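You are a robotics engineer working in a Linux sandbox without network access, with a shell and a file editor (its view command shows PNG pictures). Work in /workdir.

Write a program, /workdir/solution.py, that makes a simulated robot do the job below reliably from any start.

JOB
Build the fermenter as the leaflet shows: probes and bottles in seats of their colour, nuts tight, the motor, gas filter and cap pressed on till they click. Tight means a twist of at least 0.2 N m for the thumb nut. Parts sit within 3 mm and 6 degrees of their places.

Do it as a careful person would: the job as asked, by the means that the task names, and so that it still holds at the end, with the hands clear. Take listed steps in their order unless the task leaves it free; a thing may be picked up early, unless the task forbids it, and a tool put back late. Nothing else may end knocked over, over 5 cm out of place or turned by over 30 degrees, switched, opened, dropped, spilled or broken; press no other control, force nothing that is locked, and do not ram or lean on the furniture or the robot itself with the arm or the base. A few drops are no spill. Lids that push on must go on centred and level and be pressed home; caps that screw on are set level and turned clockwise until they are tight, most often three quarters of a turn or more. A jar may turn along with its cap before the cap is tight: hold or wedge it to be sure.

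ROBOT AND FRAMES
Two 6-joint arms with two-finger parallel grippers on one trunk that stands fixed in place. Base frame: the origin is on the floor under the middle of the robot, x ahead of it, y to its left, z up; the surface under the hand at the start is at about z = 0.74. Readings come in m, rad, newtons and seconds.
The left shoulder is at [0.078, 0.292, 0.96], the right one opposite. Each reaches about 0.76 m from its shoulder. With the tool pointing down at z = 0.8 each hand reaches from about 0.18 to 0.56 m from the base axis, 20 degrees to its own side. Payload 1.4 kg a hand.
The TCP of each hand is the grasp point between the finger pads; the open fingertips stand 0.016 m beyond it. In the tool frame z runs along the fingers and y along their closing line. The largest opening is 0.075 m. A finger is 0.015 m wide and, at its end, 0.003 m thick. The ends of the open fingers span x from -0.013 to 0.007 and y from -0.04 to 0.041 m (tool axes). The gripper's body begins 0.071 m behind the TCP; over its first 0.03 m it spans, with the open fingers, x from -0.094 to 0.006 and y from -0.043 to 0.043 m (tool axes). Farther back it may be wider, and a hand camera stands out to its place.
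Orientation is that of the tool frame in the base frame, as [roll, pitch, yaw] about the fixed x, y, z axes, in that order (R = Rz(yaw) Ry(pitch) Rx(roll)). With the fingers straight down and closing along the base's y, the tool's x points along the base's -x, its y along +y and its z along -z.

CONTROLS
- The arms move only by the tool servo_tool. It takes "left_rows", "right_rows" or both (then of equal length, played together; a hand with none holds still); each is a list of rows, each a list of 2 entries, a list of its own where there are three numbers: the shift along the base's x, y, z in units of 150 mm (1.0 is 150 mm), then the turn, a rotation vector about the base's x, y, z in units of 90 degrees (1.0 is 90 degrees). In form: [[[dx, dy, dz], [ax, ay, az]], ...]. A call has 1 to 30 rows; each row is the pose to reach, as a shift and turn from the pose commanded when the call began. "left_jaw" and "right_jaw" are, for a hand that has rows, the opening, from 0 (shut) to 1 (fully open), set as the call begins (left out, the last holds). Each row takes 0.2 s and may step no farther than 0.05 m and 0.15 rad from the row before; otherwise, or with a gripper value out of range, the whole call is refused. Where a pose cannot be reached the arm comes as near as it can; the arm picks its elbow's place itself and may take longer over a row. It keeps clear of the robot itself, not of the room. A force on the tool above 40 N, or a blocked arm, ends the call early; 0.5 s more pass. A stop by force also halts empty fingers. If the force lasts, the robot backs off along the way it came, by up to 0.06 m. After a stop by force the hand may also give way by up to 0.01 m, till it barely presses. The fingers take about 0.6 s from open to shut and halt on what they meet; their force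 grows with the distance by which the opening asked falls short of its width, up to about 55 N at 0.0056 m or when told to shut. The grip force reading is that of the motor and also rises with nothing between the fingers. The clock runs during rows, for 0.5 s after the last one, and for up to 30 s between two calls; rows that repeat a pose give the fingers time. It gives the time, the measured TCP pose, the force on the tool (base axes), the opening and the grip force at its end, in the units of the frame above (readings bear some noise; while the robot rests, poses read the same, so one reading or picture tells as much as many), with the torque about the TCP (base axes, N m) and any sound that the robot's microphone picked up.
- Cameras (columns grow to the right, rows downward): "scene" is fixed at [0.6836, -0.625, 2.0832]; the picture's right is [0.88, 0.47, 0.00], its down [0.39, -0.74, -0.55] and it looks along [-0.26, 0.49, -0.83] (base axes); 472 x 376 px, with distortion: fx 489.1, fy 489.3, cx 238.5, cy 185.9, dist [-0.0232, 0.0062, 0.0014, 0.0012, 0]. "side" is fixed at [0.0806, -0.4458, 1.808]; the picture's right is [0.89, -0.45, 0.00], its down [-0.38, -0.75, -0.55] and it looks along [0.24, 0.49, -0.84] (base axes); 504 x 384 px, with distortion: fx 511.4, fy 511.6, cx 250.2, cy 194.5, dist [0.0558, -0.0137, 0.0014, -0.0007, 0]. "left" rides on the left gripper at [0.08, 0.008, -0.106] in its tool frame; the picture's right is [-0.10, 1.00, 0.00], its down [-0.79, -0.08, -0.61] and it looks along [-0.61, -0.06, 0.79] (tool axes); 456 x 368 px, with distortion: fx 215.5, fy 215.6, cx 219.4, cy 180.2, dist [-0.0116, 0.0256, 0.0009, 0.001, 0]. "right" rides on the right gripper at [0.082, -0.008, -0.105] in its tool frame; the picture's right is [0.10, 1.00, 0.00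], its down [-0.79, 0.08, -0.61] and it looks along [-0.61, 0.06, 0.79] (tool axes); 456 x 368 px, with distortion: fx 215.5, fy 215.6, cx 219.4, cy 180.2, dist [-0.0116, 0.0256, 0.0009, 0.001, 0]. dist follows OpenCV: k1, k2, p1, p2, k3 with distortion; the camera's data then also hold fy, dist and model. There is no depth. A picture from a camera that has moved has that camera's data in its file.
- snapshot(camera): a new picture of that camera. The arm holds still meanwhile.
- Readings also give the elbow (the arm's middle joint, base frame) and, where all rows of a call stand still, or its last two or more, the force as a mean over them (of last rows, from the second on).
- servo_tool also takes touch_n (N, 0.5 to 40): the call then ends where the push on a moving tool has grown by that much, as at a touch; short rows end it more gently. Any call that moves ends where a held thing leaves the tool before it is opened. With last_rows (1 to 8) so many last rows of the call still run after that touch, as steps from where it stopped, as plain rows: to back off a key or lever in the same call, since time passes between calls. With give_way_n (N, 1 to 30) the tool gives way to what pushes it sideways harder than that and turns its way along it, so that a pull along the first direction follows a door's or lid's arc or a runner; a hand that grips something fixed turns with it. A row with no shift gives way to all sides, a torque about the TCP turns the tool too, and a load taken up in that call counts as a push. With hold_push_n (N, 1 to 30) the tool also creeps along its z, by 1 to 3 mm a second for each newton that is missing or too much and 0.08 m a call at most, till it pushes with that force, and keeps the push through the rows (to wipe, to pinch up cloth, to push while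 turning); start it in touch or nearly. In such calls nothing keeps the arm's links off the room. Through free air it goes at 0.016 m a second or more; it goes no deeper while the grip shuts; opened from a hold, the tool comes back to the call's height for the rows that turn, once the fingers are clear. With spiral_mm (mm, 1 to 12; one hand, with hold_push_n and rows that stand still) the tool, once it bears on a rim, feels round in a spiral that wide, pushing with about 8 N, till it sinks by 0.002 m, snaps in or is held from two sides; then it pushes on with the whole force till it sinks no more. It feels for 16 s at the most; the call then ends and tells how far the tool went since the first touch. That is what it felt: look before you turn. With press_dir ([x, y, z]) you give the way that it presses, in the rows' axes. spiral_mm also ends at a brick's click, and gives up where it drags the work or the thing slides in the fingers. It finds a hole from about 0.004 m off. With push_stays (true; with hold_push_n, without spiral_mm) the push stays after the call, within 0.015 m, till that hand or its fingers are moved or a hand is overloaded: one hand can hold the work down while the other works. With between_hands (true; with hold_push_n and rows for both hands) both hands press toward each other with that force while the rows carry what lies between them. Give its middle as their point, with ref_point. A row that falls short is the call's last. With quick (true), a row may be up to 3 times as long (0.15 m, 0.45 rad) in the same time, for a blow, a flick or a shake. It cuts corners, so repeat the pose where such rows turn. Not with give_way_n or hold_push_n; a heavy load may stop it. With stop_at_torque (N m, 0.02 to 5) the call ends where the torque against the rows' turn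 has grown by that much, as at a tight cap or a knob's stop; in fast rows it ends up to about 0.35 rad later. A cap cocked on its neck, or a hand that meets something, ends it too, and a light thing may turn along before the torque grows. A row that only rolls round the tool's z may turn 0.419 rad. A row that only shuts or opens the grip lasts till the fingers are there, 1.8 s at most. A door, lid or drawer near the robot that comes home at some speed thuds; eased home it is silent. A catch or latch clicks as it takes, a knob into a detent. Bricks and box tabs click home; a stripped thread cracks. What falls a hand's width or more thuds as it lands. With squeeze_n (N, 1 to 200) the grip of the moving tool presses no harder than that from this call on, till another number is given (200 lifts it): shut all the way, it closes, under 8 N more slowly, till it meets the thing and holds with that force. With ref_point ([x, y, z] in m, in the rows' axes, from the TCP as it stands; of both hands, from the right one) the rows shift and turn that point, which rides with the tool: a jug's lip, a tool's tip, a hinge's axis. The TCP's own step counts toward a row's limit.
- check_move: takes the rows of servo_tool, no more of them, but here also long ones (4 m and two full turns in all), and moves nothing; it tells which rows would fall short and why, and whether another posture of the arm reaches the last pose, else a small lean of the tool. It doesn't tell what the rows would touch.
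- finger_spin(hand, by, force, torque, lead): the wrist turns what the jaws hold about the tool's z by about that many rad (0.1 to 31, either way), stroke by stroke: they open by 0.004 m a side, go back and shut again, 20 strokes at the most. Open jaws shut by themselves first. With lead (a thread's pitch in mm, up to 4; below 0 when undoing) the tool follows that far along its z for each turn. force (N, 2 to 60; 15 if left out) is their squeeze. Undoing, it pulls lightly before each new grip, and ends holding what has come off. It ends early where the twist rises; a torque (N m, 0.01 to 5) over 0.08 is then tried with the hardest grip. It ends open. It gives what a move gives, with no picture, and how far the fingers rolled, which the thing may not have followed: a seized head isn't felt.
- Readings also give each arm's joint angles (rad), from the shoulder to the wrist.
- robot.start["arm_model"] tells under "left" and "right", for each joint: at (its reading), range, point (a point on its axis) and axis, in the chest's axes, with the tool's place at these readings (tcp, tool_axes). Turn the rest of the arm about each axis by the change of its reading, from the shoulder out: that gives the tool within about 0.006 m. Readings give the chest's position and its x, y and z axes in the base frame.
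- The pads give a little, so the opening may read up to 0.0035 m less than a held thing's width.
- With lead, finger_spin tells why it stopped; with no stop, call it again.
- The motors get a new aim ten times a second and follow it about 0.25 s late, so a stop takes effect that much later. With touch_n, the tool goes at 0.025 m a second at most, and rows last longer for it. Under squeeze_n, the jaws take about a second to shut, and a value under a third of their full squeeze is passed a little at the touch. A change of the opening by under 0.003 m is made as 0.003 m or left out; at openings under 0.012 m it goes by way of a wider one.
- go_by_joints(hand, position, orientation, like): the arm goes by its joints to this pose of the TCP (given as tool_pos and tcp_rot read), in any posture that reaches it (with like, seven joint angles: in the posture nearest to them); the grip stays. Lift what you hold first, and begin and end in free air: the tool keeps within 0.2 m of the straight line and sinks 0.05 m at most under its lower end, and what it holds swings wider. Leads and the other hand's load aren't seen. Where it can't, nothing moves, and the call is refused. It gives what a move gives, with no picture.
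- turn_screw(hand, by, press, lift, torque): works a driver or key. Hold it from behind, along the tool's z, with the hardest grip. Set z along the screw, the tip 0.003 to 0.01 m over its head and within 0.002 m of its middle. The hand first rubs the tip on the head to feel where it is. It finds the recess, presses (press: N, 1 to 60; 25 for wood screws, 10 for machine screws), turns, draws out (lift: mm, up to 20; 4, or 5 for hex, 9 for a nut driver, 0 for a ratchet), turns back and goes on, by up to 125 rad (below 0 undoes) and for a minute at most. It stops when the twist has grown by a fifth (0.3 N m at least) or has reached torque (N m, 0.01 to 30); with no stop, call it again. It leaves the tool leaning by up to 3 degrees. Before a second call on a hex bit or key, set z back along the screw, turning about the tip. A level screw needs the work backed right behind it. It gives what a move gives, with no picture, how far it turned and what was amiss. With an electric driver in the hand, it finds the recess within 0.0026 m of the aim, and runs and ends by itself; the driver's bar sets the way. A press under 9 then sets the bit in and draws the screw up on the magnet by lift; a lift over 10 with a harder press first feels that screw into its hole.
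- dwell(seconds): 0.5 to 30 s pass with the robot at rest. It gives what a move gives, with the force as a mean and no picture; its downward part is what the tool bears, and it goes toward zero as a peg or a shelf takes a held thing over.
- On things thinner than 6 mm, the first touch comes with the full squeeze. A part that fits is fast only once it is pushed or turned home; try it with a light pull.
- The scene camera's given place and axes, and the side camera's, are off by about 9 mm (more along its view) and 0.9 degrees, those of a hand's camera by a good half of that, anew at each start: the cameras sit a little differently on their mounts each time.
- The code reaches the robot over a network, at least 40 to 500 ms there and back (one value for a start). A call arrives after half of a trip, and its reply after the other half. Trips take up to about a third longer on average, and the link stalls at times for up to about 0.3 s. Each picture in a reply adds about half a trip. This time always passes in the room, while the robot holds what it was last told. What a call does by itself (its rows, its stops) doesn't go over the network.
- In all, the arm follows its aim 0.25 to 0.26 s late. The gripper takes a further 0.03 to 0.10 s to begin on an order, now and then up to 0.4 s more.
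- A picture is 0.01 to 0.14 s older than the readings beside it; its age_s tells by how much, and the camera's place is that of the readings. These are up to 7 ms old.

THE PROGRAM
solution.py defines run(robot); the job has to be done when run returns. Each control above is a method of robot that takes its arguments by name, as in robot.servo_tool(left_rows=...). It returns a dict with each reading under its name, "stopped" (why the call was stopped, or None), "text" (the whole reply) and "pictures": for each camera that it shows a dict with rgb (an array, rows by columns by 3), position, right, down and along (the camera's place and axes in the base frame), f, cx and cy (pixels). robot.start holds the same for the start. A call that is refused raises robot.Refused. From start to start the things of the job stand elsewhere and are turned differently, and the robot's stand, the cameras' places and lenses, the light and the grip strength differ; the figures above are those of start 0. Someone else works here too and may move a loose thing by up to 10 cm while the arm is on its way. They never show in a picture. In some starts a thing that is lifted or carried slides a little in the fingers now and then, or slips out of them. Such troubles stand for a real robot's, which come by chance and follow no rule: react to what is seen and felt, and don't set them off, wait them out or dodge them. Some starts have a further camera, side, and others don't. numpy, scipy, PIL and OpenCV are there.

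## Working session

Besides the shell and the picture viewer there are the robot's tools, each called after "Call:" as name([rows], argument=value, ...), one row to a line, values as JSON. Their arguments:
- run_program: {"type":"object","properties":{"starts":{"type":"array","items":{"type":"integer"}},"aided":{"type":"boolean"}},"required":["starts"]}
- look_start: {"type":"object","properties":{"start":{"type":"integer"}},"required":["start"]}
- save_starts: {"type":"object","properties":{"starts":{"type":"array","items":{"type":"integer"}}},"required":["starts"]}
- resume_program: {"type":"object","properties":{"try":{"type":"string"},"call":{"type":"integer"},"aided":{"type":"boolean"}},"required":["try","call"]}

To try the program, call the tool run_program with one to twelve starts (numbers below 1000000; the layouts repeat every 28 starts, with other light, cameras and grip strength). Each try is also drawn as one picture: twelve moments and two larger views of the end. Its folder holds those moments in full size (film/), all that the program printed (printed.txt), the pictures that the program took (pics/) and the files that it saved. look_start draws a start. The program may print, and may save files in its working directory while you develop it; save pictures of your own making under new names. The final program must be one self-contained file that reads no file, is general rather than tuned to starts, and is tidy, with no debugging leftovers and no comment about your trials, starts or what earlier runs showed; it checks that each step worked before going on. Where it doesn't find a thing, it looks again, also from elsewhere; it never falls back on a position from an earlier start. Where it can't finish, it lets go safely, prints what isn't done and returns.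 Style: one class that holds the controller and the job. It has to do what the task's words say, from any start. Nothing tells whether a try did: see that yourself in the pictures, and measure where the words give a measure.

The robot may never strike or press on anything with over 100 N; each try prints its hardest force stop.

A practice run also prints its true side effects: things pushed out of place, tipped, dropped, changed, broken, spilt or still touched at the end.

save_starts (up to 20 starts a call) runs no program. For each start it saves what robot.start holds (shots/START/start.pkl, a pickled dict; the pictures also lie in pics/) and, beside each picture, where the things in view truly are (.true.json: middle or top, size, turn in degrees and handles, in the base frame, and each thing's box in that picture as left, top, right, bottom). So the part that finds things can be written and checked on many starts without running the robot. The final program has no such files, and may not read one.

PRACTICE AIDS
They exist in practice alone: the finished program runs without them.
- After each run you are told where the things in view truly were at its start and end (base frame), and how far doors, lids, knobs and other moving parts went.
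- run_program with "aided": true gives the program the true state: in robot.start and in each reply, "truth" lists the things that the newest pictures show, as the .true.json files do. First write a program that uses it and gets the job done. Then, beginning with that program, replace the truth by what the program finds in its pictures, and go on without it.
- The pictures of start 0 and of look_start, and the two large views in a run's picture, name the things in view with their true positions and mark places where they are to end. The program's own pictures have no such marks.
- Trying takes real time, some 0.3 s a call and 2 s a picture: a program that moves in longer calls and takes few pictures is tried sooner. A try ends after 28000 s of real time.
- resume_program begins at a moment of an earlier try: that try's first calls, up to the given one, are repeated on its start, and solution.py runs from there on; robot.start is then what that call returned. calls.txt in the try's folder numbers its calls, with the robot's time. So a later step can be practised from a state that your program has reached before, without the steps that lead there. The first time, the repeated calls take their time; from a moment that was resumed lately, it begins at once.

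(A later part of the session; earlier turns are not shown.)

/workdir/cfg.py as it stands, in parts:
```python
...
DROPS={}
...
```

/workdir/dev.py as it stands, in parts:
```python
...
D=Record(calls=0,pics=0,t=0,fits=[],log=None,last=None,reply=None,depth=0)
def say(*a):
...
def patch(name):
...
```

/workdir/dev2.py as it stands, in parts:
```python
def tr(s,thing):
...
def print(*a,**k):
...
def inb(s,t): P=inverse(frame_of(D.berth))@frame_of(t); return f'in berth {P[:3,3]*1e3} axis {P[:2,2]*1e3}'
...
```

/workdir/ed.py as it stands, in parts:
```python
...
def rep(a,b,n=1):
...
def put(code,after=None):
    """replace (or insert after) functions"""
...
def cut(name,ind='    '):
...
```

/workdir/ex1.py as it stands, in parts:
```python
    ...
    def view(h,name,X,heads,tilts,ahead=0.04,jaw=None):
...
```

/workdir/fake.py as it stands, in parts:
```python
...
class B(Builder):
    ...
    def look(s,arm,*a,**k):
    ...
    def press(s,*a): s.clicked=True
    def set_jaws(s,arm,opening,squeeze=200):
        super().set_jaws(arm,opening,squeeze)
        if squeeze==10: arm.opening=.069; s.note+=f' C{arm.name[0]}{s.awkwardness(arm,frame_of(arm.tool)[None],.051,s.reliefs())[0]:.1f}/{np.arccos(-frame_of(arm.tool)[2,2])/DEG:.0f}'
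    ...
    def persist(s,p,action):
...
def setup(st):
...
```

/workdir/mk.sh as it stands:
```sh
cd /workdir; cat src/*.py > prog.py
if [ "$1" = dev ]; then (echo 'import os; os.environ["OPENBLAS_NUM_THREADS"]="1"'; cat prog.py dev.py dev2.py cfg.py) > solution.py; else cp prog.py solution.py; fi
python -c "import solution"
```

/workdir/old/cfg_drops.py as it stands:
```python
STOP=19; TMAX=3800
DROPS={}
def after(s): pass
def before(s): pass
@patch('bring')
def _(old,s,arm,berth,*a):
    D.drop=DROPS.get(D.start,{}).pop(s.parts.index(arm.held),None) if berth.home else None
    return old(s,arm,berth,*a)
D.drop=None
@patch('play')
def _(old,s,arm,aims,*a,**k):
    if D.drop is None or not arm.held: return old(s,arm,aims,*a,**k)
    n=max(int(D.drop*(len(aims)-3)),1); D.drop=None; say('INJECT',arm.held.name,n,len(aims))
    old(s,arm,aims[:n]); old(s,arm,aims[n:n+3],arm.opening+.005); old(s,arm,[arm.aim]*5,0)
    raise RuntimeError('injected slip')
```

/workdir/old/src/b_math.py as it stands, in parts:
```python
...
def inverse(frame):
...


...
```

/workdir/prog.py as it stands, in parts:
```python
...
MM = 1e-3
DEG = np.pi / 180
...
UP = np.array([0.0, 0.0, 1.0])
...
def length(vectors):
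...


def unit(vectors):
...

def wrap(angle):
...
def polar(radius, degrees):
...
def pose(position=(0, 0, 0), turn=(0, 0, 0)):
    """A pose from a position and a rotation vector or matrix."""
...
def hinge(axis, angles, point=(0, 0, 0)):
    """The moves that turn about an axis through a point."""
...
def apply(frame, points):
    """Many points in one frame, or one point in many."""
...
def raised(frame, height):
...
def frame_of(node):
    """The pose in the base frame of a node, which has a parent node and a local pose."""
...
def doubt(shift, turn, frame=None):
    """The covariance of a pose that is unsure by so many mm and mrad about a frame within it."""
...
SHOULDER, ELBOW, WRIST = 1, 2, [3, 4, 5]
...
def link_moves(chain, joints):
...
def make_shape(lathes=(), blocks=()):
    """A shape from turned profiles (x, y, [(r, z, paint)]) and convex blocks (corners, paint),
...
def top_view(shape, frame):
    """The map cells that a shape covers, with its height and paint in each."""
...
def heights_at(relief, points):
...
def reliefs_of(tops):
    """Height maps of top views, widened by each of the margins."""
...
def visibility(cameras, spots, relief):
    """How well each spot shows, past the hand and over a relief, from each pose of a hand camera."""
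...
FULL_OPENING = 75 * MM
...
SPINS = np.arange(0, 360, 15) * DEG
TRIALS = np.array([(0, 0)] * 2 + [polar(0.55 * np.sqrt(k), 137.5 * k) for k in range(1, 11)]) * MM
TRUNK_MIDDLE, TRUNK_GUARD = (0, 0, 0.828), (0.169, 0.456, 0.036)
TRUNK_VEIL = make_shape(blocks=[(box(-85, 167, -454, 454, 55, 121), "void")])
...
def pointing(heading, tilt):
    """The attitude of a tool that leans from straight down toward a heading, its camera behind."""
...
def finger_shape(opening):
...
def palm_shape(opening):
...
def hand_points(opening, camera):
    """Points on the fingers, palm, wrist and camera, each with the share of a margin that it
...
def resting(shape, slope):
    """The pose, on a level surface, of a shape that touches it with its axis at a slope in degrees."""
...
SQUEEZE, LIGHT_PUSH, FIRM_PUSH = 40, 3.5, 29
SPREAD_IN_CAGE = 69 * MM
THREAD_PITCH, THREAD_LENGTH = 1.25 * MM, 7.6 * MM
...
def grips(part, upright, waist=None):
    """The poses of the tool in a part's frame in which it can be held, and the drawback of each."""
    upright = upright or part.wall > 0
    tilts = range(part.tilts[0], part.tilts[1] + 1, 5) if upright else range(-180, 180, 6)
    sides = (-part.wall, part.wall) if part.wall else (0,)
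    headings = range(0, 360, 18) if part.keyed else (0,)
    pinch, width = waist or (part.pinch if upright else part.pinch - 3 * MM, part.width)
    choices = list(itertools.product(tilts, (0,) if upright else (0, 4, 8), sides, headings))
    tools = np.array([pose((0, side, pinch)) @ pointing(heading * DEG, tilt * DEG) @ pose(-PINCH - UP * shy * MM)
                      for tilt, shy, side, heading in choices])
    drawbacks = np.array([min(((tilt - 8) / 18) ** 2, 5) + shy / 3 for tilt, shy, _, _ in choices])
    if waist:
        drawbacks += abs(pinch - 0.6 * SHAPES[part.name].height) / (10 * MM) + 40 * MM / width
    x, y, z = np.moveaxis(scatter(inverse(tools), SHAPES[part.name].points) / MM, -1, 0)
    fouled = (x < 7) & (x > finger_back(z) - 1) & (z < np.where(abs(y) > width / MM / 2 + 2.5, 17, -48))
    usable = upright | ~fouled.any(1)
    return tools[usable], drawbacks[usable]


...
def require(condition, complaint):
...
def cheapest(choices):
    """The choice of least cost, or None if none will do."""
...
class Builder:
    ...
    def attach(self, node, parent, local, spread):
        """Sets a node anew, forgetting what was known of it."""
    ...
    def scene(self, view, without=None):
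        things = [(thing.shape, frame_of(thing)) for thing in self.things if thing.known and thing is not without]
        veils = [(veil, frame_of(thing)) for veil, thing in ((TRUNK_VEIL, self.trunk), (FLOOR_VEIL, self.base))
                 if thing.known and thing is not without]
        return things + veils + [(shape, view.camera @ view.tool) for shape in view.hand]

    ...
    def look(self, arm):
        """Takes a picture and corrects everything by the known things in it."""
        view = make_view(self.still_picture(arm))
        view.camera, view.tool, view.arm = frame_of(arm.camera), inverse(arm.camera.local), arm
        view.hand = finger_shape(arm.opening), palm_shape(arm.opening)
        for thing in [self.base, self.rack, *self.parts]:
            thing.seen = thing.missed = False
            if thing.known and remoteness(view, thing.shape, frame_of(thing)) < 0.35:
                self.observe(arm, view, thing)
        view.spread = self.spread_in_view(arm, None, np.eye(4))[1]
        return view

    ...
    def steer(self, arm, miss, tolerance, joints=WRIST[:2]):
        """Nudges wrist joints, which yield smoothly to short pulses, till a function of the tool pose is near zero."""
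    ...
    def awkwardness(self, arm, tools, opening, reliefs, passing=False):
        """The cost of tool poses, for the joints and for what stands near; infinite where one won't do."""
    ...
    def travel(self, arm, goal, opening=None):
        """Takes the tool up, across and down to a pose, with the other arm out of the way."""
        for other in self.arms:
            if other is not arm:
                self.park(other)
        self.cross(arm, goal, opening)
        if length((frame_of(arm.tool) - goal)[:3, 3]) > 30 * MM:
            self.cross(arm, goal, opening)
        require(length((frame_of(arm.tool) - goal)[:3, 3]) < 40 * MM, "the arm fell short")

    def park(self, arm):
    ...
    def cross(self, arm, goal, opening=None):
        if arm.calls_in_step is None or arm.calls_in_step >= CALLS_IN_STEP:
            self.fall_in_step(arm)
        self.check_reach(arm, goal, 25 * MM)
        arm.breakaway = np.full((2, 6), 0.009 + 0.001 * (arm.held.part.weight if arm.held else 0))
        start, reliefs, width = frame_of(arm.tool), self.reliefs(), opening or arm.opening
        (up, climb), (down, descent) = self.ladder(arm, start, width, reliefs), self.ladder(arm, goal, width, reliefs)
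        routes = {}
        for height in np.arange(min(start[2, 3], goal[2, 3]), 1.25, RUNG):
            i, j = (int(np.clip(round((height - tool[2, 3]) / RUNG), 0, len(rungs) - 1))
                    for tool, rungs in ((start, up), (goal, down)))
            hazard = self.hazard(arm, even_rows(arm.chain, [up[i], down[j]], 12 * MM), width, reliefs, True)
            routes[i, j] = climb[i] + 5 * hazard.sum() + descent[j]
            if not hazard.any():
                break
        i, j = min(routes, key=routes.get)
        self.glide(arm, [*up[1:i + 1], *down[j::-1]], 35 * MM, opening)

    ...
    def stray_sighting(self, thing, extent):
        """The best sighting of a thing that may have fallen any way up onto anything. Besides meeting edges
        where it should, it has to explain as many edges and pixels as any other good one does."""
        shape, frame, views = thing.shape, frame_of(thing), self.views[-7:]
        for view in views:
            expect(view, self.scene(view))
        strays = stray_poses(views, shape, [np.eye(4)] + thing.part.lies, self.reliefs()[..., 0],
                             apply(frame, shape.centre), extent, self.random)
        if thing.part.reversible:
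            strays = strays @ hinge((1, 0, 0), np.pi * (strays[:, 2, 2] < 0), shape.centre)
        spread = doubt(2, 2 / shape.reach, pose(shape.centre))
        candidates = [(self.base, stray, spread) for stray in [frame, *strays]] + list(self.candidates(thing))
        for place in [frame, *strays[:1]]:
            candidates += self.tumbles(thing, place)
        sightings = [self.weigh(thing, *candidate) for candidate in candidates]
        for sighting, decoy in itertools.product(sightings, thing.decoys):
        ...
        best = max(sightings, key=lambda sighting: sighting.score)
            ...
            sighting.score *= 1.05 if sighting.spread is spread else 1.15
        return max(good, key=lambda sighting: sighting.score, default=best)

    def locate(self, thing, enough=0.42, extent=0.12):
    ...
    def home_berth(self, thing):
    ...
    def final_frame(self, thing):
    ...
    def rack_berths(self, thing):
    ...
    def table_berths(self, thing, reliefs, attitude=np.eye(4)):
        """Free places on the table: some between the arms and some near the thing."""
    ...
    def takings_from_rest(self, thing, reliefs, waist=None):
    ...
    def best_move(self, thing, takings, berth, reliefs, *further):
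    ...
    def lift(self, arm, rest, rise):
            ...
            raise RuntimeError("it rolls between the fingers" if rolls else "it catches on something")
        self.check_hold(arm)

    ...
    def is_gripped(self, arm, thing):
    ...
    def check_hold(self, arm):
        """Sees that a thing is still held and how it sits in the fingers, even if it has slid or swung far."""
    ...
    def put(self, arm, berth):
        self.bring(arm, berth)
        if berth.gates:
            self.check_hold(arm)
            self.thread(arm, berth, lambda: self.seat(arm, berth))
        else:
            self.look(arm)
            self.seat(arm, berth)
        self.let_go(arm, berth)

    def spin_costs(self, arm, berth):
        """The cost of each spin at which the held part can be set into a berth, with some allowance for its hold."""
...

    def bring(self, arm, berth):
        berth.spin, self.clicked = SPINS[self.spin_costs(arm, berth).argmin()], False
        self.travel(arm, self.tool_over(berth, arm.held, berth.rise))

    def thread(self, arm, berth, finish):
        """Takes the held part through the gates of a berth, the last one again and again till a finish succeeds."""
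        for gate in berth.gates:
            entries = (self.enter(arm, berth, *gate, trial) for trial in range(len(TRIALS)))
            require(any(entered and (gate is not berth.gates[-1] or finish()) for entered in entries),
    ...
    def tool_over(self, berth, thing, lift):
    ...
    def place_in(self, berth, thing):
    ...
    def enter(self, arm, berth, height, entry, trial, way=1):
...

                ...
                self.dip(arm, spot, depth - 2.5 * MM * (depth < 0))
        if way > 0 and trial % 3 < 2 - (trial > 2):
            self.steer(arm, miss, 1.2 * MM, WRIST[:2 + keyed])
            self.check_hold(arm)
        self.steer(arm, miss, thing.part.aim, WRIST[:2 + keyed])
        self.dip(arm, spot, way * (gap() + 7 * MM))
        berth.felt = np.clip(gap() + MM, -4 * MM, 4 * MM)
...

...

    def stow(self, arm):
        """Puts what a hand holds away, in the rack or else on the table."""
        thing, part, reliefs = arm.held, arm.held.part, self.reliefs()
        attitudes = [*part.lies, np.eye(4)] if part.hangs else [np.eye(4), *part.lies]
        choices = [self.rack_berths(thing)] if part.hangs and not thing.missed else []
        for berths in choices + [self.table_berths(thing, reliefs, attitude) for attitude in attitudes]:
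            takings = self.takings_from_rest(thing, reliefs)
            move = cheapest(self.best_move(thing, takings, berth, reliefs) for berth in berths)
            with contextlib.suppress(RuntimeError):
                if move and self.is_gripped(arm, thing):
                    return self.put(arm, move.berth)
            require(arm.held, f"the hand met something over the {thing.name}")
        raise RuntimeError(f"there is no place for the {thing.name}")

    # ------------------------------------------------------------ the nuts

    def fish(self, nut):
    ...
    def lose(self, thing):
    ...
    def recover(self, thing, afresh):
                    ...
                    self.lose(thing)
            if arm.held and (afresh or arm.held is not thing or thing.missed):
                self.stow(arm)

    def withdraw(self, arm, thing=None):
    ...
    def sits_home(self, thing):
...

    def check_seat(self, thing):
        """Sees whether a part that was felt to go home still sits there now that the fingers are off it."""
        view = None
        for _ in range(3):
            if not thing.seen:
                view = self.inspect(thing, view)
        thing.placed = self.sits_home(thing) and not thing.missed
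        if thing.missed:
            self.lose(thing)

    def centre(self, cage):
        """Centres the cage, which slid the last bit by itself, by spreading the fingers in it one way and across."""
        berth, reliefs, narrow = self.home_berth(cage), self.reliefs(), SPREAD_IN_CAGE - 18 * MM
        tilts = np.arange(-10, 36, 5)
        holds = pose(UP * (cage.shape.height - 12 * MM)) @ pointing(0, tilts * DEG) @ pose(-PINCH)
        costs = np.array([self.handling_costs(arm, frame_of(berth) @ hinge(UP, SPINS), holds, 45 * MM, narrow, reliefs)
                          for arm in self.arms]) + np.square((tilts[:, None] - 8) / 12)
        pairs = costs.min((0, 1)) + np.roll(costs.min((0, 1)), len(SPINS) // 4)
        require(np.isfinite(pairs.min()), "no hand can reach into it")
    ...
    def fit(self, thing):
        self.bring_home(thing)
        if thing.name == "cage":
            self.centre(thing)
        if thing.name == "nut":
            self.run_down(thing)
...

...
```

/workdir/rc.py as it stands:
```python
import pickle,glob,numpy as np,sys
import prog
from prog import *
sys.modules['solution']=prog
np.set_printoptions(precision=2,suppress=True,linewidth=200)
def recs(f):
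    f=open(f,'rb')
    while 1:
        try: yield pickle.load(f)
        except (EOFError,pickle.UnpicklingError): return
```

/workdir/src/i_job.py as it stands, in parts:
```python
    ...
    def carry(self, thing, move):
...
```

```bash
cd /workdir; cp -r src old/src_ctx_a; ls *.py | tr '\n' ' '; cat fake.py; cat > p1.py <<'EOF'
from ed import *
# the other arm as an obstacle and a veil
put('''
    def bystanders(self, arm):
        """The shape and the pose of the other arm, if that stays where it is because it holds a part."""
        for other in self.arms:
            if other.held and other is not arm:
                tool, points = frame_of(other.tool), hand_points(other.opening, other.mount)[0]
                moves, (x, _, z) = link_moves(other.chain, other.joints)[ELBOW:], points.T / MM
                pieces = [apply(inverse(tool) @ move, link) for move, link in zip(moves, other.sleeves)]
                pieces += [points[z > -40], points[(z < -35) & (x < 7)], points[x > 7]]
                yield make_shape(blocks=[(piece / MM, "void") for piece in pieces]), tool

    def reliefs(self, without=None, fitted=(), extras=()):
        """Height maps of what stands on the table, as it is now or once some more parts are fitted."""
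        things = [thing for thing in self.things if (thing.known or thing in fitted) and thing is not without
                  and all(thing is not arm.held for arm in self.arms)]
        for thing in things:
            frame = self.final_frame(thing) if thing in fitted else frame_of(thing)
            if abs((frame - thing.top_frame) * (0.1, 0.1, 0.1, 1)).max() > 0.5 * MM:
                thing.top, thing.top_frame = top_view(thing.shape, frame), frame
        return reliefs_of([thing.top for thing in things] + [top_view(*extra) for extra in extras])
''','set_jaws')
rep('''        start, reliefs, width = frame_of(arm.tool), self.reliefs(), opening or arm.opening
''','''        start, reliefs, width = frame_of(arm.tool), self.reliefs(extras=self.bystanders(arm)), opening or arm.opening
''')
rep('''        """Takes the tool up, across and down to a pose, with the other arm out of the way."""
        for other in self.arms:
            if other is not arm:
''','''        """Takes the tool up, across and down to a pose, with an idle other arm out of the way."""
        for other in self.arms:
            if other is not arm and not other.held:
''')
rep('''        view.hand = finger_shape(arm.opening), palm_shape(arm.opening)
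''','''        view.hand, view.bystanders = (finger_shape(arm.opening), palm_shape(arm.opening)), list(self.bystanders(arm))
''')
rep('''        return things + veils + [(shape''','''        return things + veils + view.bystanders + [(shape''')
put('''
    def inspect(self, thing, unlike=None, point=None):
        """Takes a close, slanting look at a thing or a point of it, from across some earlier view."""
        middle = apply(frame_of(thing), thing.shape.centre if point is None else point)
        top = np.r_[middle[:2], max(heights_at(self.reliefs()[..., 3], middle), middle[2])]
        heading, tilt, roll, distance = self.random.uniform((-2.8, 0.1, -0.5, 0.05), (2.8, 0.9, 0.5, 0.22), (900, 4)).T
        tools = pose(middle) @ pointing(heading, tilt) @ hinge((1, 0, 0), roll)
        tools[:, :3, 3] -= tools[:, :3, 2] * (distance + thing.shape.reach)[:, None]
        cameras, arms = tools @ self.arms[0].camera.local, [arm for arm in self.arms if not arm.held]
        sides, shown = unit(cameras[:, :3, 3] - middle), visibility(cameras, top[None], self.reliefs(thing)[..., 0])
        costs = 25 * distance + 12 * abs(sides[:, 2] - 0.5) - 20 * shown[:, 0]
        if unlike:
            costs -= 9 * length(np.cross(sides, unit(unlike.camera[:3, 3] - middle)))
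        costs = costs + [self.awkwardness(arm, tools, FULL_OPENING, self.reliefs(extras=self.bystanders(arm)), True)
                         + arm.parked for arm in arms]
        require(np.isfinite(costs.min()), "no camera can get near it")
        side, best = np.unravel_index(costs.argmin(), costs.shape)
        self.travel(arms[side], tools[best], FULL_OPENING)
        return self.look(arms[side])
''')
put('''
    def look_across(self, arm, point):
        """Has the free hand look at a point of the held part too, since one camera tells depth poorly."""
        thing = arm.held
        self.covariance[thing.slot, thing.slot] += thing.play / 4
        with contextlib.suppress(RuntimeError):
            self.inspect(thing, Record(camera=frame_of(arm.camera)), point)
        self.park(next(other for other in self.arms if other is not arm))
''','check_hold')
rep('''        if way > 0 and trial % 3 < 2 - (trial > 2):
            self.steer(arm, miss, 1.2 * MM, WRIST[:2 + keyed])
''','''        if way > 0 and trial % 3 < 2 - (trial > 2):
            self.steer(arm, miss, 1.2 * MM, WRIST[:2 + keyed])
            if trial in CROSS_CHECKED:
                self.look_across(arm, UP * height)
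''')
rep('''TRIALS = np.array([(0, 0)] * 2 + [polar(0.55 * np.sqrt(k), 137.5 * k) for k in range(1, 11)]) * MM
''','''TRIALS = np.array([polar(0.55 * np.sqrt(k), 137.5 * k) for k in (0, 0, 1, 0, *range(11))]) * MM
CROSS_CHECKED = 3, 9
''')
EOF
python p1.py; grep -n "view.hand\|\.hand = " *.py src/*.py | grep -v "^prog\|^solution\|^p[0-9]" | cut -c1-150
```

```text
an2.py an3.py an4.py armfit.py b2.py bundle.py cfg.py cg.py cg2.py cg3.py cj.py cl.py coarse.py cr.py dev.py dev2.py dp.py e1.py e2.py e3.py e4.py e5.py e6.py e7.py e8.py ed.py ex1.py ex2.py ex3.py ex4.py ex5.py ex_base.py fake.py fin.py fitfinger.py geo.py hm.py hm2.py hm3.py ih.py jf.py jm.py kfit.py kin.py lay.py leaf.py lg.py mv.py off.py ov.py prog.py ps.py pv.py rc.py sg.py sheet.py sl.py sm.py solution.py st.py st2.py su.py sy.py t.py t1.py t10.py t11.py t2.py t3.py t4.py t5.py t6.py t7.py t8.py t9.py tab.py tab2.py tl.py tools.py ts.py vs.py """offline planner smoke test: fake.py 'range(28)'"""
import os; os.environ["OPENBLAS_NUM_THREADS"]="1"
import sys,pickle,time,traceback
from prog import *
from lay import truth
np.set_printoptions(precision=1,suppress=True,linewidth=200)
TRUE={'vessel':'culture vessel','cage':'baffle cage','ring':'sealing ring','head':'fermenter head','nut':'thumb nut','stirrer':'stirrer','green tube':'green gas tube','black tube':'black sampling tube','blue probe':'blue acidity probe','yellow probe':'yellow temperature probe','motor':'stirrer motor','condenser':'red condenser','filter':'gas filter','acid bottle':'acid bottle','alkali bottle':'alkali bottle','vial':'inoculum vial'}
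class Refused(Exception): pass
import __main__,prog; __main__.Refused=Refused; sys.modules["solution"]=prog
LAG=np.array([0.004, 0.018, 0.012, 0.011, 0.011, 0.011])
class Fake:
    class Refused(Exception): pass
    def __init__(s,st):
        s.start=pickle.load(open(f'shots/{st}/start.pkl','rb')); s.ch={h:make_chain(s.start['arm_model'][h],s.start['chest position']) for h in HANDS}
        s.q={h:s.ch[h].at.copy() for h in HANDS}; s.aim=dict(s.q); s.op={h:.075 for h in HANDS}; s.t=0; s.n=0; s.m=0
    def reply(s):
        o=dict(stopped=None,text='click',time_s=s.t); s.n+=1
        for h in HANDS:
            T=forward(s.ch[h],s.q[h]); o.update({h+'_tool_pos':T[:3,3],h+'_tcp_rot':Rotation.from_matrix(T[:3,:3]).as_euler('xyz'),h+'_joint angles':np.insert(s.q[h],2,0),h+'_opening':s.op[h],h+'_ft_force':[0,0,0],h+'_moment':[0,0,0]})
        return o
    def go_by_joints(s,hand,position,orientation,like=None):
        s.aim[hand]=backward(s.ch[hand],pose(position,Rotation.from_euler('xyz',orientation).as_matrix())); return s.reply()
    def servo_tool(s,**k):
        for h in HANDS:
            if h+'_rows' in k:
                T0=P=forward(s.ch[h],s.aim[h]); assert 1<=len(k[h+'_rows'])<=30
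                for d,w in k[h+'_rows']:
                    T=pose(T0[:3,3]+np.array(d)*.15,pose(turn=np.array(w)*np.pi/2)[:3,:3]@T0[:3,:3]); S=inverse(P)@T; P=T; m=3 if k.get('quick') else 1
                    assert length(S[:3,3])<=.05*m and length(rotation_vector(S))<=.15*m
                    s.aim[h]=backward(s.ch[h],T); s.q[h]=np.clip(s.q[h],s.aim[h]-LAG,s.aim[h]+LAG); s.t+=.2
                if h+'_jaw' in k: s.op[h]=k[h+'_jaw']*.075 or s.width
        s.t+=.8; return s.reply()
class B(Builder):
    pics=0; worst=0
    def look(s,arm,*a,**k):
        s.pics+=1
        for t in s.things: t.seen=True; t.missed=False
    def aims_for(s,arm,joints,ways=0.,push=0.): return joints+ways*LAG
    def press(s,*a): s.clicked=True
    def set_jaws(s,arm,opening,squeeze=200):
        super().set_jaws(arm,opening,squeeze)
        if squeeze==10: arm.opening=.069; s.note+=f' C{arm.name[0]}{s.awkwardness(arm,frame_of(arm.tool)[None],.051,s.reliefs())[0]:.1f}/{np.arccos(-frame_of(arm.tool)[2,2])/DEG:.0f}'
    def tighten(s,nuts): pass
    def run_down(s,thing):
        m=s.plan_stroke(thing); s.note+=f'T{m.arm.name[0]}{m.sweep/DEG:.0f}'; thing.local=raised(thing.local,-.0075)
    def glide(s,arm,path,stride,opening=None,*a,**k):
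        if stride>.03:
            R=even_rows(arm.chain,[arm.joints,*path],.01); h=s.hazard(arm,R,(opening or arm.opening),s.reliefs(),True)
            if h.max()>=20: s.note+=f' !{h.max():.0f}[{arm.name[0]} {arm.held and arm.held.name} {h.argmax()}/{len(h)} {s.tools_at(arm,R[h.argmax()])[:3,3]*1e3} op{(opening or arm.opening)*1e3:.0f}]'
        return super().glide(arm,path,stride,opening,*a,**k)
    def carry(s,thing,m):
        s.robot.width=m.width
        if m.cost>SHOW or not m.berth.home: s.note+=f" {thing.name[:3]}{m.arm.name[0].upper()}{np.arccos(-m.hold[2,2])/DEG:.0f}:{m.cost:.0f}{'' if m.berth.home else '>'}"
        return super().carry(thing,m)
    def fish(s,nut):
        s.robot.width=.0176; f=s.plan_fishing(nut); s.note+=f' FISH {f and (f.probe.name,f.move.arm.name,round(f.move.cost),round(f.cost),(frame_of(f.end)-frame_of(nut))[:2,3]*1e3)}'; return super().fish(nut)
    def search(s,t):
        t.known=True; F=frame_of(t)
        if -.5<F[2,2]<-.1: t.local=inverse(frame_of(t.parent))@pose((*apply(F,t.shape.centre)[:2],.74))@hinge(UP,np.arctan2(F[1,2],F[0,2]))@t.part.lies[0]
    def persist(s,p,action):
        try: action(p)
        except RuntimeError as e:
            s.note+=f' FAIL({p.name}: {e})'; h=s.home_berth(p); s.attach(p,h.parent,h.local,0); p.done=p.placed=True
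            for a in s.arms: a.held=None
SHOW=12
def setup(st):
    b=B(Fake(st)); b.note=''; T=truth(st); B0=np.array([t for t in T if 'yellow' in t['name']][0]['centre'])+(-.10025,.24835,-.09)
    b.base.local=pose(B0); b.attach(b.rack,b.base,pose((.10025,-.24835,0)),0); b.attach(b.leaflet,b.base,pose((.245,.07 if st!=3 and max(t['centre'][0]-B0[0] for t in T if t['centre'][1]>B0[1])<.2 else 0,0)),0)
    b.base.known=b.rack.known=b.leaflet.known=True
    import glob
    real=glob.glob(f'runs/0[12]?_start{st}/stateA.pkl'); real=real and {t.name:t.local[:3,3] if t.part else t.local for t in pickle.load(open(max(real),'rb'))[0]['things']}
    if real: b.leaflet.local=real['leaflet']
    for p in sorted(b.parts,key=lambda p:p.name in('motor','cap','filter')):
        t=next((t for t in T if t['name']==TRUE.get(p.name)),None)
        if t:
            T.remove(t); F=pose((*t['centre'][:2],t['foot_top_z'][0]))
            if p.name=='head': F=F@hinge(UP,(t['yaw']+90)*DEG)@pose((-.0136,0,0))
            if t['tilt']>45: F=pose((*t['centre'][:2],.74))@hinge(UP,(t['yaw']-90)*DEG)@p.part.lies[0]
        elif real: F=pose((*(B0+real[p.name])[:2],.74))
        else:
            R=b.reliefs()[...,-1]
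            while 1:
                F=pose(B0+b.random.uniform((-.17,-.5,0),(.2,.1,0)))
                if heights_at(R,F[:3,3]+np.array([[.015,0,0],[-.015,0,0],[0,.015,0],[0,-.015,0]])).max()<.741: break
        par=b.rack if F[2,3]>.75 and F[2,2]>.9 else b.base; b.attach(p,par,inverse(frame_of(par))@F,0); p.known=True
    return b
if __name__=='__main__':
  for st in eval(sys.argv[1]):
    b=setup(st); t0=time.time()
    b.assemble()
    print(st,frame_of(b.base)[:2,3]*1e3,f'{b.robot.t:.0f}s {b.robot.n}c {b.pics}p cpu{time.time()-t0:.0f}',b.note,flush=True)
src/f_state.py:121:        return things + veils + view.bystanders + [(shape, view.camera @ view.tool) for shape in view.hand]
src/f_state.py:173:        view.hand, view.bystanders = (finger_shape(arm.opening), palm_shape(arm.opening)), list(self.bystanders(arm))
src/h_search.py:44:        fingers, palm = view.hand
```

```bash
cd /workdir; cat > p2.py <<'EOF'
from ed import *
put('''
    def check_seat(self, thing):
        """Sees whether a part that was felt to go home still sits there now that the fingers are off it."""
        view = None
        for _ in range(3):
            if not thing.seen:
                view = self.inspect(thing, view)
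        thing.placed = self.sits_home(thing) and not thing.missed
        if thing.missed:
            self.lose(thing)

    def settle(self, vessel):
        """Takes into account that the vessel, whose glass shows poorly, stands flat on the base inside its ring."""
        aside = apply(vessel.local, UP * vessel.shape.height) * (1, 1, 0)
        aside *= VESSEL_PLAY / max(length(aside), VESSEL_PLAY)
        vessel.play = doubt((2, 2, 0), 0)
        self.attach(vessel, self.base, pose(vessel.part.seat + aside), doubt((1.2, 1.2, 0.6), 1))
''')
rep('''        if thing.name == "cage":
            self.centre(thing)
''','''        if thing.name == "vessel":
            self.settle(thing)
        if thing.name == "cage":
            self.centre(thing)
''')
rep('SPREAD_IN_CAGE = 69 * MM','VESSEL_PLAY, SPREAD_IN_CAGE = 2.5 * MM, 69 * MM')
put('''
    def bring(self, arm, berth):
        """Takes the held part over a berth, and sees how it is held. If it is near already, it is spun little."""
        place = inverse(frame_of(berth)) @ frame_of(arm.held)
        swings = abs(wrap(SPINS - np.arctan2(place[1, 0], place[0, 0]))) * (length(place[:2, 3]) < 40 * MM)
        berth.spin, self.clicked = SPINS[(self.spin_costs(arm, berth) + 4 * swings).argmin()], False
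        self.travel(arm, self.tool_over(berth, arm.held, berth.rise))
''')
rep('''Takes the held part over a berth, and sees how it is held. If''','''Takes the held part over a berth. If''')
rep('''        if berth.gates:
            self.check_hold(arm)
            self.thread(''','''        if berth.gates:
            self.check_hold(arm)
            if length(self.place_in(berth, arm.held)[:2]) > 20 * MM:
                self.bring(arm, berth)
                self.check_hold(arm)
            self.thread(''')
put('''
    def stow(self, arm):
        """Puts what a hand holds away: in the rack, or on the table as it can rest there, or else nearly so."""
        thing, part, reliefs = arm.held, arm.held.part, self.reliefs()
        standing = [] if part.hangs else [np.eye(4), resting(thing.shape, 75), resting(thing.shape, 55)]
        attitudes = standing[:1] + [raised(lie, gap * MM) for gap in (0, 5, 11) for lie in part.lies] + standing[1:]
        hanging = [self.rack_berths(thing)] if part.hangs and not thing.missed else []
        for berths in itertools.chain(hanging, (self.table_berths(thing, reliefs, attitude) for attitude in attitudes)):
            takings = self.takings_from_rest(thing, reliefs)
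            move = cheapest(self.best_move(thing, takings, berth, reliefs) for berth in berths)
            with contextlib.suppress(RuntimeError):
                if move and self.is_gripped(arm, thing):
                    return self.put(arm, move.berth)
            require(arm.held, f"the hand met something over the {thing.name}")
        raise RuntimeError(f"there is no place for the {thing.name}")
''')
rep('''            if arm.held and (afresh or arm.held is not thing or thing.missed):
                self.stow(arm)
''','''            if arm.held and (afresh or arm.held is not thing or thing.missed):
                self.stow(arm)
''')
EOF
python p2.py; ./mk.sh; grep -h "cross [lr].*err" runs/028_*/log.txt | sed 's/.*err \[//; s/\]//' | awk '{d=sqrt($1*$1+$2*$2); h[int(d/3)]++} END{for(k=0;k<12;k++) printf "%d:%d ", 3*k, h[k]; print ""}'; python fin.py 028 034 2>/dev/null | tail -22 | cut -c1-200; cat t11.py | head -40
```

```text
0:798 3:219 6:9 9:0 12:0 15:0 18:0 21:0 24:0 27:0 30:0 33:0 
"""offline lost search: t11.py run/start statefile partindex 'looks;looks' extent"""
from rc import *
import time
class Refused(Exception): pass
np.set_printoptions(precision=2,suppress=True)
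d='runs/'+sys.argv[1].replace('/','_start'); L={l['n']:l for l in recs(d+'/looks.pkl')}
s=Builder.__new__(Builder); s.__dict__.update(pickle.load(open(f'{d}/state{sys.argv[2]}.pkl','rb'))[0])
for t,p in zip(s.parts,LEAFLET): t.part=p
for t in s.things: t.shape=SHAPES[t.name]
thing=s.parts[int(sys.argv[2])]
for ns in sys.argv[3].split(';'):
    ns=eval(f'[{ns}]'); out=[]
    for seed in range(3):
        for t,(_,f,k) in zip(s.things,L[ns[-1]]['things']): t.parent,t.local,t.known=None,f,k
        s.lose(thing); s.views=[]; thing.decoys=[]
        for n in ns:
            l=L[n]; p=dict(l['pic']); p['rgb']=cv2.imdecode(p['rgb'],1); v=make_view(p); v.camera=l['camera']; v.tool=inverse(l['camera'])@l['tool']; v.hand=finger_shape(l['opening']),palm_shape(l['opening']); s.keep(v)
        t0=time.process_time(); b=s.stray_sighting(thing,float(sys.argv[4]))
        out.append(f'{b.score:.2f}@{np.round(apply(b.frame,thing.shape.centre)*1e3)}t{np.arccos(b.frame[2,2])/DEG:.0f} {time.process_time()-t0:.0f}s')
    print(ns,*out,'| true',[t['centre'] for t in L[ns[-1]]['truth'] if thing.name in t['name']])
```

```bash
cd /workdir; grep -h "LET GO vessel" runs/0[23]*/log.txt | sed 's/.*TRUE \[//; s/\].*est \[/ /; s/\]//' | awk '{d=sqrt($1*$1+$2*$2); if(d<10) printf "%.1f/%.1f ", d, sqrt(($1-$4)^2+($2-$5)^2)}'; echo; cat > p3.py <<'EOF'
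from ed import *
rep('''    upright = upright or part.wall > 0
    tilts = range(part.tilts[0], part.tilts[1] + 1, 5) if upright else range(-180, 180, 6)
''','''    (least, most), upright = part.tilts if upright else (-60, 60), upright or part.wall > 0
    tilts = range(least, most + 1, 5) if upright else range(-180, 180, 6)
''')
EOF
python p3.py; ./mk.sh; cat > fl.py <<'EOF'
"""offline: fl.py part count seed : plans for a part lying at random places"""
from fake import *
import fake
fake.SHOW=-1
idx=int(sys.argv[1]); rng=np.random.default_rng(int(sys.argv[3]))
for k in range(int(sys.argv[2])):
    st=int(rng.integers(28)); b=setup(st); p=b.parts[idx]
    for q in b.parts[:idx]: h=b.home_berth(q); b.attach(q,h.parent,h.local,0); q.placed=q.done=True
    R=b.reliefs(p)[...,1]; a,c=frame_of(p)[:3,3],frame_of(b.base)[:3,3]
    while 1:
        m=a+(c-a)*rng.uniform()+rng.normal(0,.07,3); F=pose((*m[:2],.74))@hinge(UP,rng.uniform(0,6.28))@p.part.lies[0]
        if heights_at(R,apply(F,np.vstack([p.shape.points*(1,1,s) for s in (0,.3,.6,1)]))).max()<.741 and m[0]>.2: break
    b.attach(p,b.base,inverse(frame_of(b.base))@F,0); t0=time.time()
    b.persist(p,b.bring_home); print(st,m[:2]*1e3,f'hd{np.arctan2(F[1,2],F[0,2])/DEG:.0f} cpu{time.time()-t0:.0f}',b.note[:150],flush=True)
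EOF
nproc; (timeout 500 python fl.py 1 8 1 > fl1.txt 2>&1 &  timeout 500 python fl.py 0 8 2 > fl2.txt 2>&1; wait); cat fl1.txt fl2.txt
```

```text
1.3/1.1 1.8/1.2 1.2/2.0 1.8/1.5 0.4/0.6 1.8/0.8 1.3/1.1 1.2/0.7 1.3/0.8 1.8/1.1 1.3/1.1 1.8/1.0 1.3/0.8 1.3/1.1 0.4/0.5 0.4/0.8 1.3/0.8 0.8/0.6 1.8/1.4 1.8/1.3 1.3/0.9 1.3/1.0 0.4/0.8 1.3/0.2 1.2/0.7 1.3/0.9 2.3/1.2 1.3/0.8 0.4/0.6 1.8/0.7 1.8/1.2 1.8/0.6 1.3/1.3 1.3/0.2 1.3/1.6 1.3/1.9 1.8/2.2 2.6/2.7 1.3/1.6 1.8/2.6 1.8/2.5 1.3/1.9 1.3/1.7 1.3/1.8 1.3/1.7 1.3/1.7 1.8/1.0 1.8/1.2 1.3/0.6 1.8/1.4 1.3/0.6 1.3/0.9 1.8/1.6 1.8/1.8 2.4/1.0 0.4/0.9 0.4/0.4 1.8/1.6 1.8/0.9 1.3/1.5 0.4/0.7 1.3/0.9 1.8/1.7 1.2/0.9 1.3/1.0 1.8/1.3 1.3/0.8 1.3/1.3 1.0/0.5 1.8/0.7 1.8/1.1 1.2/0.7 1.8/1.1 1.2/0.7 1.8/1.1 1.3/1.0 1.3/0.7 2.6/1.1 1.8/1.1 1.8/1.3 1.0/0.2 1.3/0.5 
2
13 [570.9 411.6] hd-90 cpu1  cagL55:7
14 [611.5 369.9] hd-99 cpu1  cagL60:10
8 [444.2 421.2] hd-136 cpu1  cagL35:8
15 [510.9 136.9] hd-170 cpu1  cagR35:8
24 [639.3 356. ] hd94 cpu1  cagL45:14
12 [516.1 506.7] hd-45 cpu1  cagL60:12
8 [433.4 426.3] hd-59 cpu1  cagL55:7
13 [522.8 420.3] hd-13 cpu0  FAIL(cage: no arm can bring it to its place)
23 [479.8 269.5] hd-158 cpu1  vesL30:8
7 [536.2 441.6] hd75 cpu0  vesL60:13 FAIL(vessel: it is out of reach)
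27 [460.8 330.5] hd-75 cpu1  vesL45:8
15 [361.7 274.3] hd-39 cpu1  vesL60:6
25 [498.1 295.4] hd-24 cpu0  FAIL(vessel: no arm can bring it to its place)
6 [357.4 330.8] hd160 cpu1  vesL35:12
18 [318.6 429.6] hd-161 cpu1  vesL45:10
19 [405.6 208.7] hd-97 cpu1  vesL60:6
```

```bash
cd /workdir; cat > p4.py <<'EOF'
from ed import *
cut('settle')
rep('''        if thing.name == "vessel":
            self.settle(thing)
''','''        if thing.name == "vessel":  # Its glass shows poorly, but it can only stand flat inside its ring.
            thing.play = doubt((1.5, 1.5, 0.6), 1)
            self.attach(thing, self.base, pose(thing.part.seat), thing.play)
''')
rep('VESSEL_PLAY, SPREAD_IN_CAGE = 2.5 * MM, 69 * MM','SPREAD_IN_CAGE = 69 * MM')
rep('''        if thing.part.reversible:
            strays = strays @ hinge((1, 0, 0), np.pi * (strays[:, 2, 2] < 0), shape.centre)
''','')
rep('''        return max(good, key=lambda sighting: sighting.score, default=best)
''','''        best = max(good, key=lambda sighting: sighting.score, default=best)
        if thing.part.reversible and best.frame[:3, 2] @ (2 * UP - best.frame[:3, 3]) < 0:
            best.frame = best.frame @ hinge((1, 0, 0), np.pi, shape.centre)
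        return best
''')
EOF
python p4.py; grep -n -B3 -A3 "def centre" src/i_job.py; cp old/cfg_drops.py cfg.py; cat >> cfg.py <<'EOF'
LAY={1020:[1],1021:[0],1022:[1],1024:[0]}
def before(s):
    if D.start in LAY:
        globals()['STOP']=3
        for i in LAY[D.start]:
            t=s.parts[i]; t.part.tilts,keep=(-60,60),t.part.tilts
            R=s.reliefs(t); tk=s.takings_from_rest(t,R); t.part.tilts=keep
            m=cheapest(s.best_move(t,tk,b,R) for b in s.table_berths(t,R,t.part.lies[0])); s.carry(t,m); say('LAID')
    else: globals()['CROSS_CHECKED']=0,3,9
@patch('look_across')
def _(old,s,arm,*a):
    t=arm.held; say('ACROSS before',inb(s,t),tr(s,t)); q=arm.joints; old(s,arm,*a); say('ACROSS after',inb(s,t),tr(s,t),'dq',(arm.joints-q)*1e3)
EOF
./mk.sh dev
```

```text
576-        if thing.missed:
577-            self.lose(thing)
578-
579:    def centre(self, cage):
580-        """Centres the cage, which slid the last bit by itself, by spreading the fingers in it one way and across."""
581-        berth, reliefs, narrow = self.home_berth(cage), self.reliefs(), SPREAD_IN_CAGE - 18 * MM
582-        tilts = np.arange(-10, 36, 5)
```

Call:
run_program(starts=[1012,1020,1021,1022,1024], aided=true)

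```text
start 1012: the program ran to its end; ended at 1975 s after 895 calls; force stops 0; side effects: none; picture: runs/037_start1012/film.png
truly, at the start (base frame, m): culture vessel middle [0.489, 0.331, 0.792], turned -120.0 degrees; baffle cage middle [0.493, 0.497, 0.784], turned 39.0 degrees; sealing ring middle [0.296, 0.349, 0.748], turned -86.0 degrees; fermenter head middle [0.301, 0.543, 0.755], turned 71.0 degrees; stirrer middle [0.529, -0.026, 0.812], turned -62.0 degrees; blue acidity probe middle [0.481, -0.238, 0.83], turned -90.0 degrees; yellow temperature probe middle [0.481, -0.148, 0.83], turned -90.0 degrees; black sampling tube middle [0.481, -0.328, 0.823], turned -90.0 degrees; green gas tube middle [0.481, -0.193, 0.827], turned -90.0 degrees; red condenser middle [0.481, -0.283, 0.886], turned -90.0 degrees; acid bottle middle [0.378, -0.365, 0.778], turned -60.0 degrees; alkali bottle middle [0.57, -0.167, 0.778], turned 56.0 degrees; inoculum vial middle [0.227, -0.32, 0.772], turned -15.0 degrees; thumb nut middle [0.361, -0.168, 0.749], turned -84.0 degrees; thumb nut middle [0.314, -0.308, 0.749], turned 108.0 degrees; thumb nut middle [0.207, 0.039, 0.749], turned 129.0 degrees
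truly, at the end (base frame, m): culture vessel middle [0.38, 0.1, 0.807], turned 164.0 degrees; baffle cage middle [0.38, 0.1, 0.804], turned -21.0 degrees; sealing ring middle [0.38, 0.101, 0.856], turned -85.0 degrees; fermenter head middle [0.394, 0.1, 0.879], turned -90.0 degrees; stirrer middle [0.38, 0.1, 0.854], turned -32.0 degrees; blue acidity probe middle [0.352, 0.122, 0.856], turned 15.0 degrees; yellow temperature probe middle [0.351, 0.08, 0.856], turned -120.0 degrees; black sampling tube middle [0.392, 0.066, 0.849], turned -60.0 degrees; green gas tube middle [0.392, 0.135, 0.853], turned -45.0 degrees; red condenser middle [0.416, 0.1, 0.912], turned -46.0 degrees; acid bottle middle [0.435, 0.21, 0.793], turned -74.0 degrees; alkali bottle middle [0.436, -0.01, 0.793], turned 56.0 degrees; inoculum vial middle [0.315, -0.012, 0.787], turned -60.0 degrees; thumb nut middle [0.354, 0.173, 0.883], turned -60.0 degrees; thumb nut middle [0.459, 0.1, 0.883], turned 51.0 degrees; thumb nut middle [0.354, 0.027, 0.883], turned 5.0 degrees

start 1020: the program ran to its end; ended at 150 s after 52 calls; force stops 0; side effects: none; picture: runs/037_start1020/film.png
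truly, at the start (base frame, m): culture vessel middle [0.486, 0.484, 0.792], turned -109.0 degrees; baffle cage middle [0.473, 0.671, 0.784], turned 97.0 degrees; sealing ring middle [0.291, 0.438, 0.748], turned -96.0 degrees; fermenter head middle [0.292, 0.608, 0.755], turned 176.0 degrees; stirrer middle [0.541, 0.245, 0.812], turned 30.0 degrees; blue acidity probe middle [0.481, -0.138, 0.83], turned -90.0 degrees; yellow temperature probe middle [0.481, -0.048, 0.83], turned -90.0 degrees; black sampling tube middle [0.481, -0.228, 0.823], turned -90.0 degrees; green gas tube middle [0.481, -0.093, 0.827], turned -90.0 degrees; red condenser middle [0.481, -0.183, 0.886], turned -90.0 degrees; acid bottle middle [0.229, -0.159, 0.778], turned -5.0 degrees; alkali bottle middle [0.246, 0.057, 0.778], turned 1.0 degrees; inoculum vial middle [0.46, -0.302, 0.772], turned -96.0 degrees; thumb nut middle [0.313, 0.019, 0.749], turned -28.0 degrees; thumb nut middle [0.286, -0.133, 0.749], turned -77.0 degrees; thumb nut middle [0.294, -0.258, 0.749], turned -12.0 degrees
truly, at the end (base frame, m): culture vessel middle [0.486, 0.484, 0.792], turned -109.0 degrees; baffle cage middle [0.474, 0.67, 0.784], turned 94.0 degrees; sealing ring middle [0.291, 0.438, 0.748], turned -96.0 degrees; fermenter head middle [0.292, 0.608, 0.755], turned 176.0 degrees; stirrer middle [0.541, 0.245, 0.812], turned 30.0 degrees; blue acidity probe middle [0.481, -0.138, 0.83], turned -90.0 degrees; yellow temperature probe middle [0.481, -0.048, 0.83], turned -90.0 degrees; black sampling tube middle [0.481, -0.228, 0.823], turned -90.0 degrees; green gas tube middle [0.481, -0.093, 0.827], turned -90.0 degrees; red condenser middle [0.481, -0.183, 0.886], turned -90.0 degrees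; acid bottle middle [0.229, -0.159, 0.778], turned -5.0 degrees; alkali bottle middle [0.246, 0.057, 0.778], turned 1.0 degrees; inoculum vial middle [0.46, -0.302, 0.772], turned -96.0 degrees; thumb nut middle [0.313, 0.019, 0.749], turned -28.0 degrees; thumb nut middle [0.286, -0.133, 0.749], turned -77.0 degrees; thumb nut middle [0.294, -0.258, 0.749], turned -12.0 degrees

start 1021: the program ran to its end; ended at 140 s after 45 calls; force stops 0; side effects: none; picture: runs/037_start1021/film.png
truly, at the start (base frame, m): culture vessel middle [0.448, 0.367, 0.792], turned -174.0 degrees; baffle cage middle [0.624, 0.523, 0.784], turned -142.0 degrees; sealing ring middle [0.274, 0.34, 0.748], turned -107.0 degrees; fermenter head middle [0.308, 0.604, 0.755], turned 2.0 degrees; stirrer middle [0.642, -0.273, 0.812], turned -129.0 degrees; blue acidity probe middle [0.481, -0.238, 0.83], turned -90.0 degrees; yellow temperature probe middle [0.481, -0.148, 0.83], turned -90.0 degrees; black sampling tube middle [0.481, -0.328, 0.823], turned -90.0 degrees; green gas tube middle [0.481, -0.193, 0.827], turned -90.0 degrees; red condenser middle [0.481, -0.283, 0.886], turned -90.0 degrees; acid bottle middle [0.33, -0.352, 0.778], turned 10.0 degrees; alkali bottle middle [0.219, 0.002, 0.778], turned 69.0 degrees; inoculum vial middle [0.622, -0.191, 0.772], turned -132.0 degrees; thumb nut middle [0.26, -0.186, 0.749], turned 120.0 degrees; thumb nut middle [0.338, -0.225, 0.749], turned -43.0 degrees; thumb nut middle [0.398, -0.233, 0.749], turned -14.0 degrees
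truly, at the end (base frame, m): culture vessel middle [0.448, 0.367, 0.792], turned -174.0 degrees; baffle cage middle [0.624, 0.523, 0.784], turned -142.0 degrees; sealing ring middle [0.274, 0.34, 0.748], turned -107.0 degrees; fermenter head middle [0.308, 0.604, 0.755], turned 2.0 degrees; stirrer middle [0.642, -0.273, 0.812], turned -129.0 degrees; blue acidity probe middle [0.481, -0.238, 0.83], turned -90.0 degrees; yellow temperature probe middle [0.481, -0.148, 0.83], turned -90.0 degrees; black sampling tube middle [0.481, -0.328, 0.823], turned -90.0 degrees; green gas tube middle [0.481, -0.193, 0.827], turned -90.0 degrees; red condenser middle [0.481, -0.283, 0.886], turned -90.0 degrees; acid bottle middle [0.33, -0.352, 0.778], turned 10.0 degrees; alkali bottle middle [0.219, 0.002, 0.778], turned 69.0 degrees; inoculum vial middle [0.622, -0.191, 0.772], turned -132.0 degrees; thumb nut middle [0.26, -0.186, 0.749], turned 120.0 degrees; thumb nut middle [0.338, -0.225, 0.749], turned -43.0 degrees; thumb nut middle [0.398, -0.233, 0.749], turned -14.0 degrees

start 1022: the program ran to its end; ended at 710 s after 240 calls; force stops 0; side effects: none; picture: runs/037_start1022/film.png
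truly, at the start (base frame, m): culture vessel middle [0.434, 0.316, 0.792], turned 170.0 degrees; baffle cage middle [0.595, 0.377, 0.784], turned 92.0 degrees; sealing ring middle [0.246, 0.335, 0.748], turned -87.0 degrees; fermenter head middle [0.284, 0.502, 0.755], turned -176.0 degrees; stirrer middle [0.507, 0.043, 0.812], turned 110.0 degrees; blue acidity probe middle [0.431, -0.238, 0.83], turned -90.0 degrees; yellow temperature probe middle [0.431, -0.148, 0.83], turned -90.0 degrees; black sampling tube middle [0.431, -0.328, 0.823], turned -90.0 degrees; green gas tube middle [0.431, -0.193, 0.827], turned -90.0 degrees; red condenser middle [0.431, -0.283, 0.886], turned -90.0 degrees; acid bottle middle [0.213, -0.285, 0.778], turned -174.0 degrees; alkali bottle middle [0.289, -0.404, 0.778], turned -35.0 degrees; inoculum vial middle [0.282, -0.168, 0.772], turned -86.0 degrees; thumb nut middle [0.232, -0.096, 0.749], turned 0.0 degrees; thumb nut middle [0.324, -0.103, 0.749], turned 69.0 degrees; thumb nut middle [0.203, -0.038, 0.749], turned 169.0 degrees
truly, at the end (base frame, m): culture vessel middle [0.332, 0.1, 0.807], turned 94.0 degrees; baffle cage middle [0.458, 0.721, 0.79], turned 72.0 degrees; sealing ring middle [0.246, 0.335, 0.748], turned -87.0 degrees; fermenter head middle [0.284, 0.501, 0.755], turned -176.0 degrees; stirrer middle [0.507, 0.043, 0.812], turned 110.0 degrees; blue acidity probe middle [0.431, -0.238, 0.83], turned -90.0 degrees; yellow temperature probe middle [0.431, -0.148, 0.83], turned -90.0 degrees; black sampling tube middle [0.431, -0.328, 0.823], turned -90.0 degrees; green gas tube middle [0.431, -0.193, 0.827], turned -90.0 degrees; red condenser middle [0.431, -0.283, 0.886], turned -90.0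 degrees; acid bottle middle [0.213, -0.285, 0.778], turned -174.0 degrees; alkali bottle middle [0.289, -0.404, 0.778], turned -35.0 degrees; inoculum vial middle [0.282, -0.168, 0.772], turned -86.0 degrees; thumb nut middle [0.232, -0.096, 0.749], turned 0.0 degrees; thumb nut middle [0.324, -0.103, 0.749], turned 69.0 degrees; thumb nut middle [0.203, -0.038, 0.749], turned 169.0 degrees

start 1024: the program ran to its end; ended at 144 s after 44 calls; force stops 0; side effects: none; picture: runs/037_start1024/film.png
truly, at the start (base frame, m): culture vessel middle [0.523, 0.4, 0.792], turned 6.0 degrees; baffle cage middle [0.538, 0.59, 0.784], turned 121.0 degrees; sealing ring middle [0.336, 0.369, 0.748], turned -86.0 degrees; fermenter head middle [0.327, 0.538, 0.755], turned 177.0 degrees; stirrer middle [0.578, 0.09, 0.812], turned 120.0 degrees; blue acidity probe middle [0.531, -0.188, 0.83], turned -90.0 degrees; yellow temperature probe middle [0.531, -0.098, 0.83], turned -90.0 degrees; black sampling tube middle [0.531, -0.278, 0.823], turned -90.0 degrees; green gas tube middle [0.531, -0.143, 0.827], turned -90.0 degrees; red condenser middle [0.531, -0.233, 0.886], turned -90.0 degrees; acid bottle middle [0.579, -0.373, 0.778], turned -110.0 degrees; alkali bottle middle [0.277, -0.143, 0.778], turned 73.0 degrees; inoculum vial middle [0.371, -0.201, 0.772], turned -70.0 degrees; thumb nut middle [0.643, -0.089, 0.749], turned 14.0 degrees; thumb nut middle [0.287, 0.046, 0.749], turned 74.0 degrees; thumb nut middle [0.419, -0.344, 0.749], turned 127.0 degrees
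truly, at the end (base frame, m): culture vessel middle [0.523, 0.4, 0.792], turned 6.0 degrees; baffle cage middle [0.538, 0.59, 0.784], turned 121.0 degrees; sealing ring middle [0.336, 0.369, 0.748], turned -86.0 degrees; fermenter head middle [0.327, 0.538, 0.755], turned 177.0 degrees; stirrer middle [0.578, 0.09, 0.812], turned 120.0 degrees; blue acidity probe middle [0.531, -0.188, 0.83], turned -90.0 degrees; yellow temperature probe middle [0.531, -0.098, 0.83], turned -90.0 degrees; black sampling tube middle [0.531, -0.278, 0.823], turned -90.0 degrees; green gas tube middle [0.531, -0.143, 0.827], turned -90.0 degrees; red condenser middle [0.531, -0.233, 0.886], turned -90.0 degrees; acid bottle middle [0.579, -0.373, 0.778], turned -110.0 degrees; alkali bottle middle [0.277, -0.143, 0.778], turned 73.0 degrees; inoculum vial middle [0.371, -0.201, 0.772], turned -70.0 degrees; thumb nut middle [0.643, -0.089, 0.749], turned 14.0 degrees; thumb nut middle [0.287, 0.046, 0.749], turned 74.0 degrees; thumb nut middle [0.419, -0.344, 0.749], turned 127.0 degrees
```

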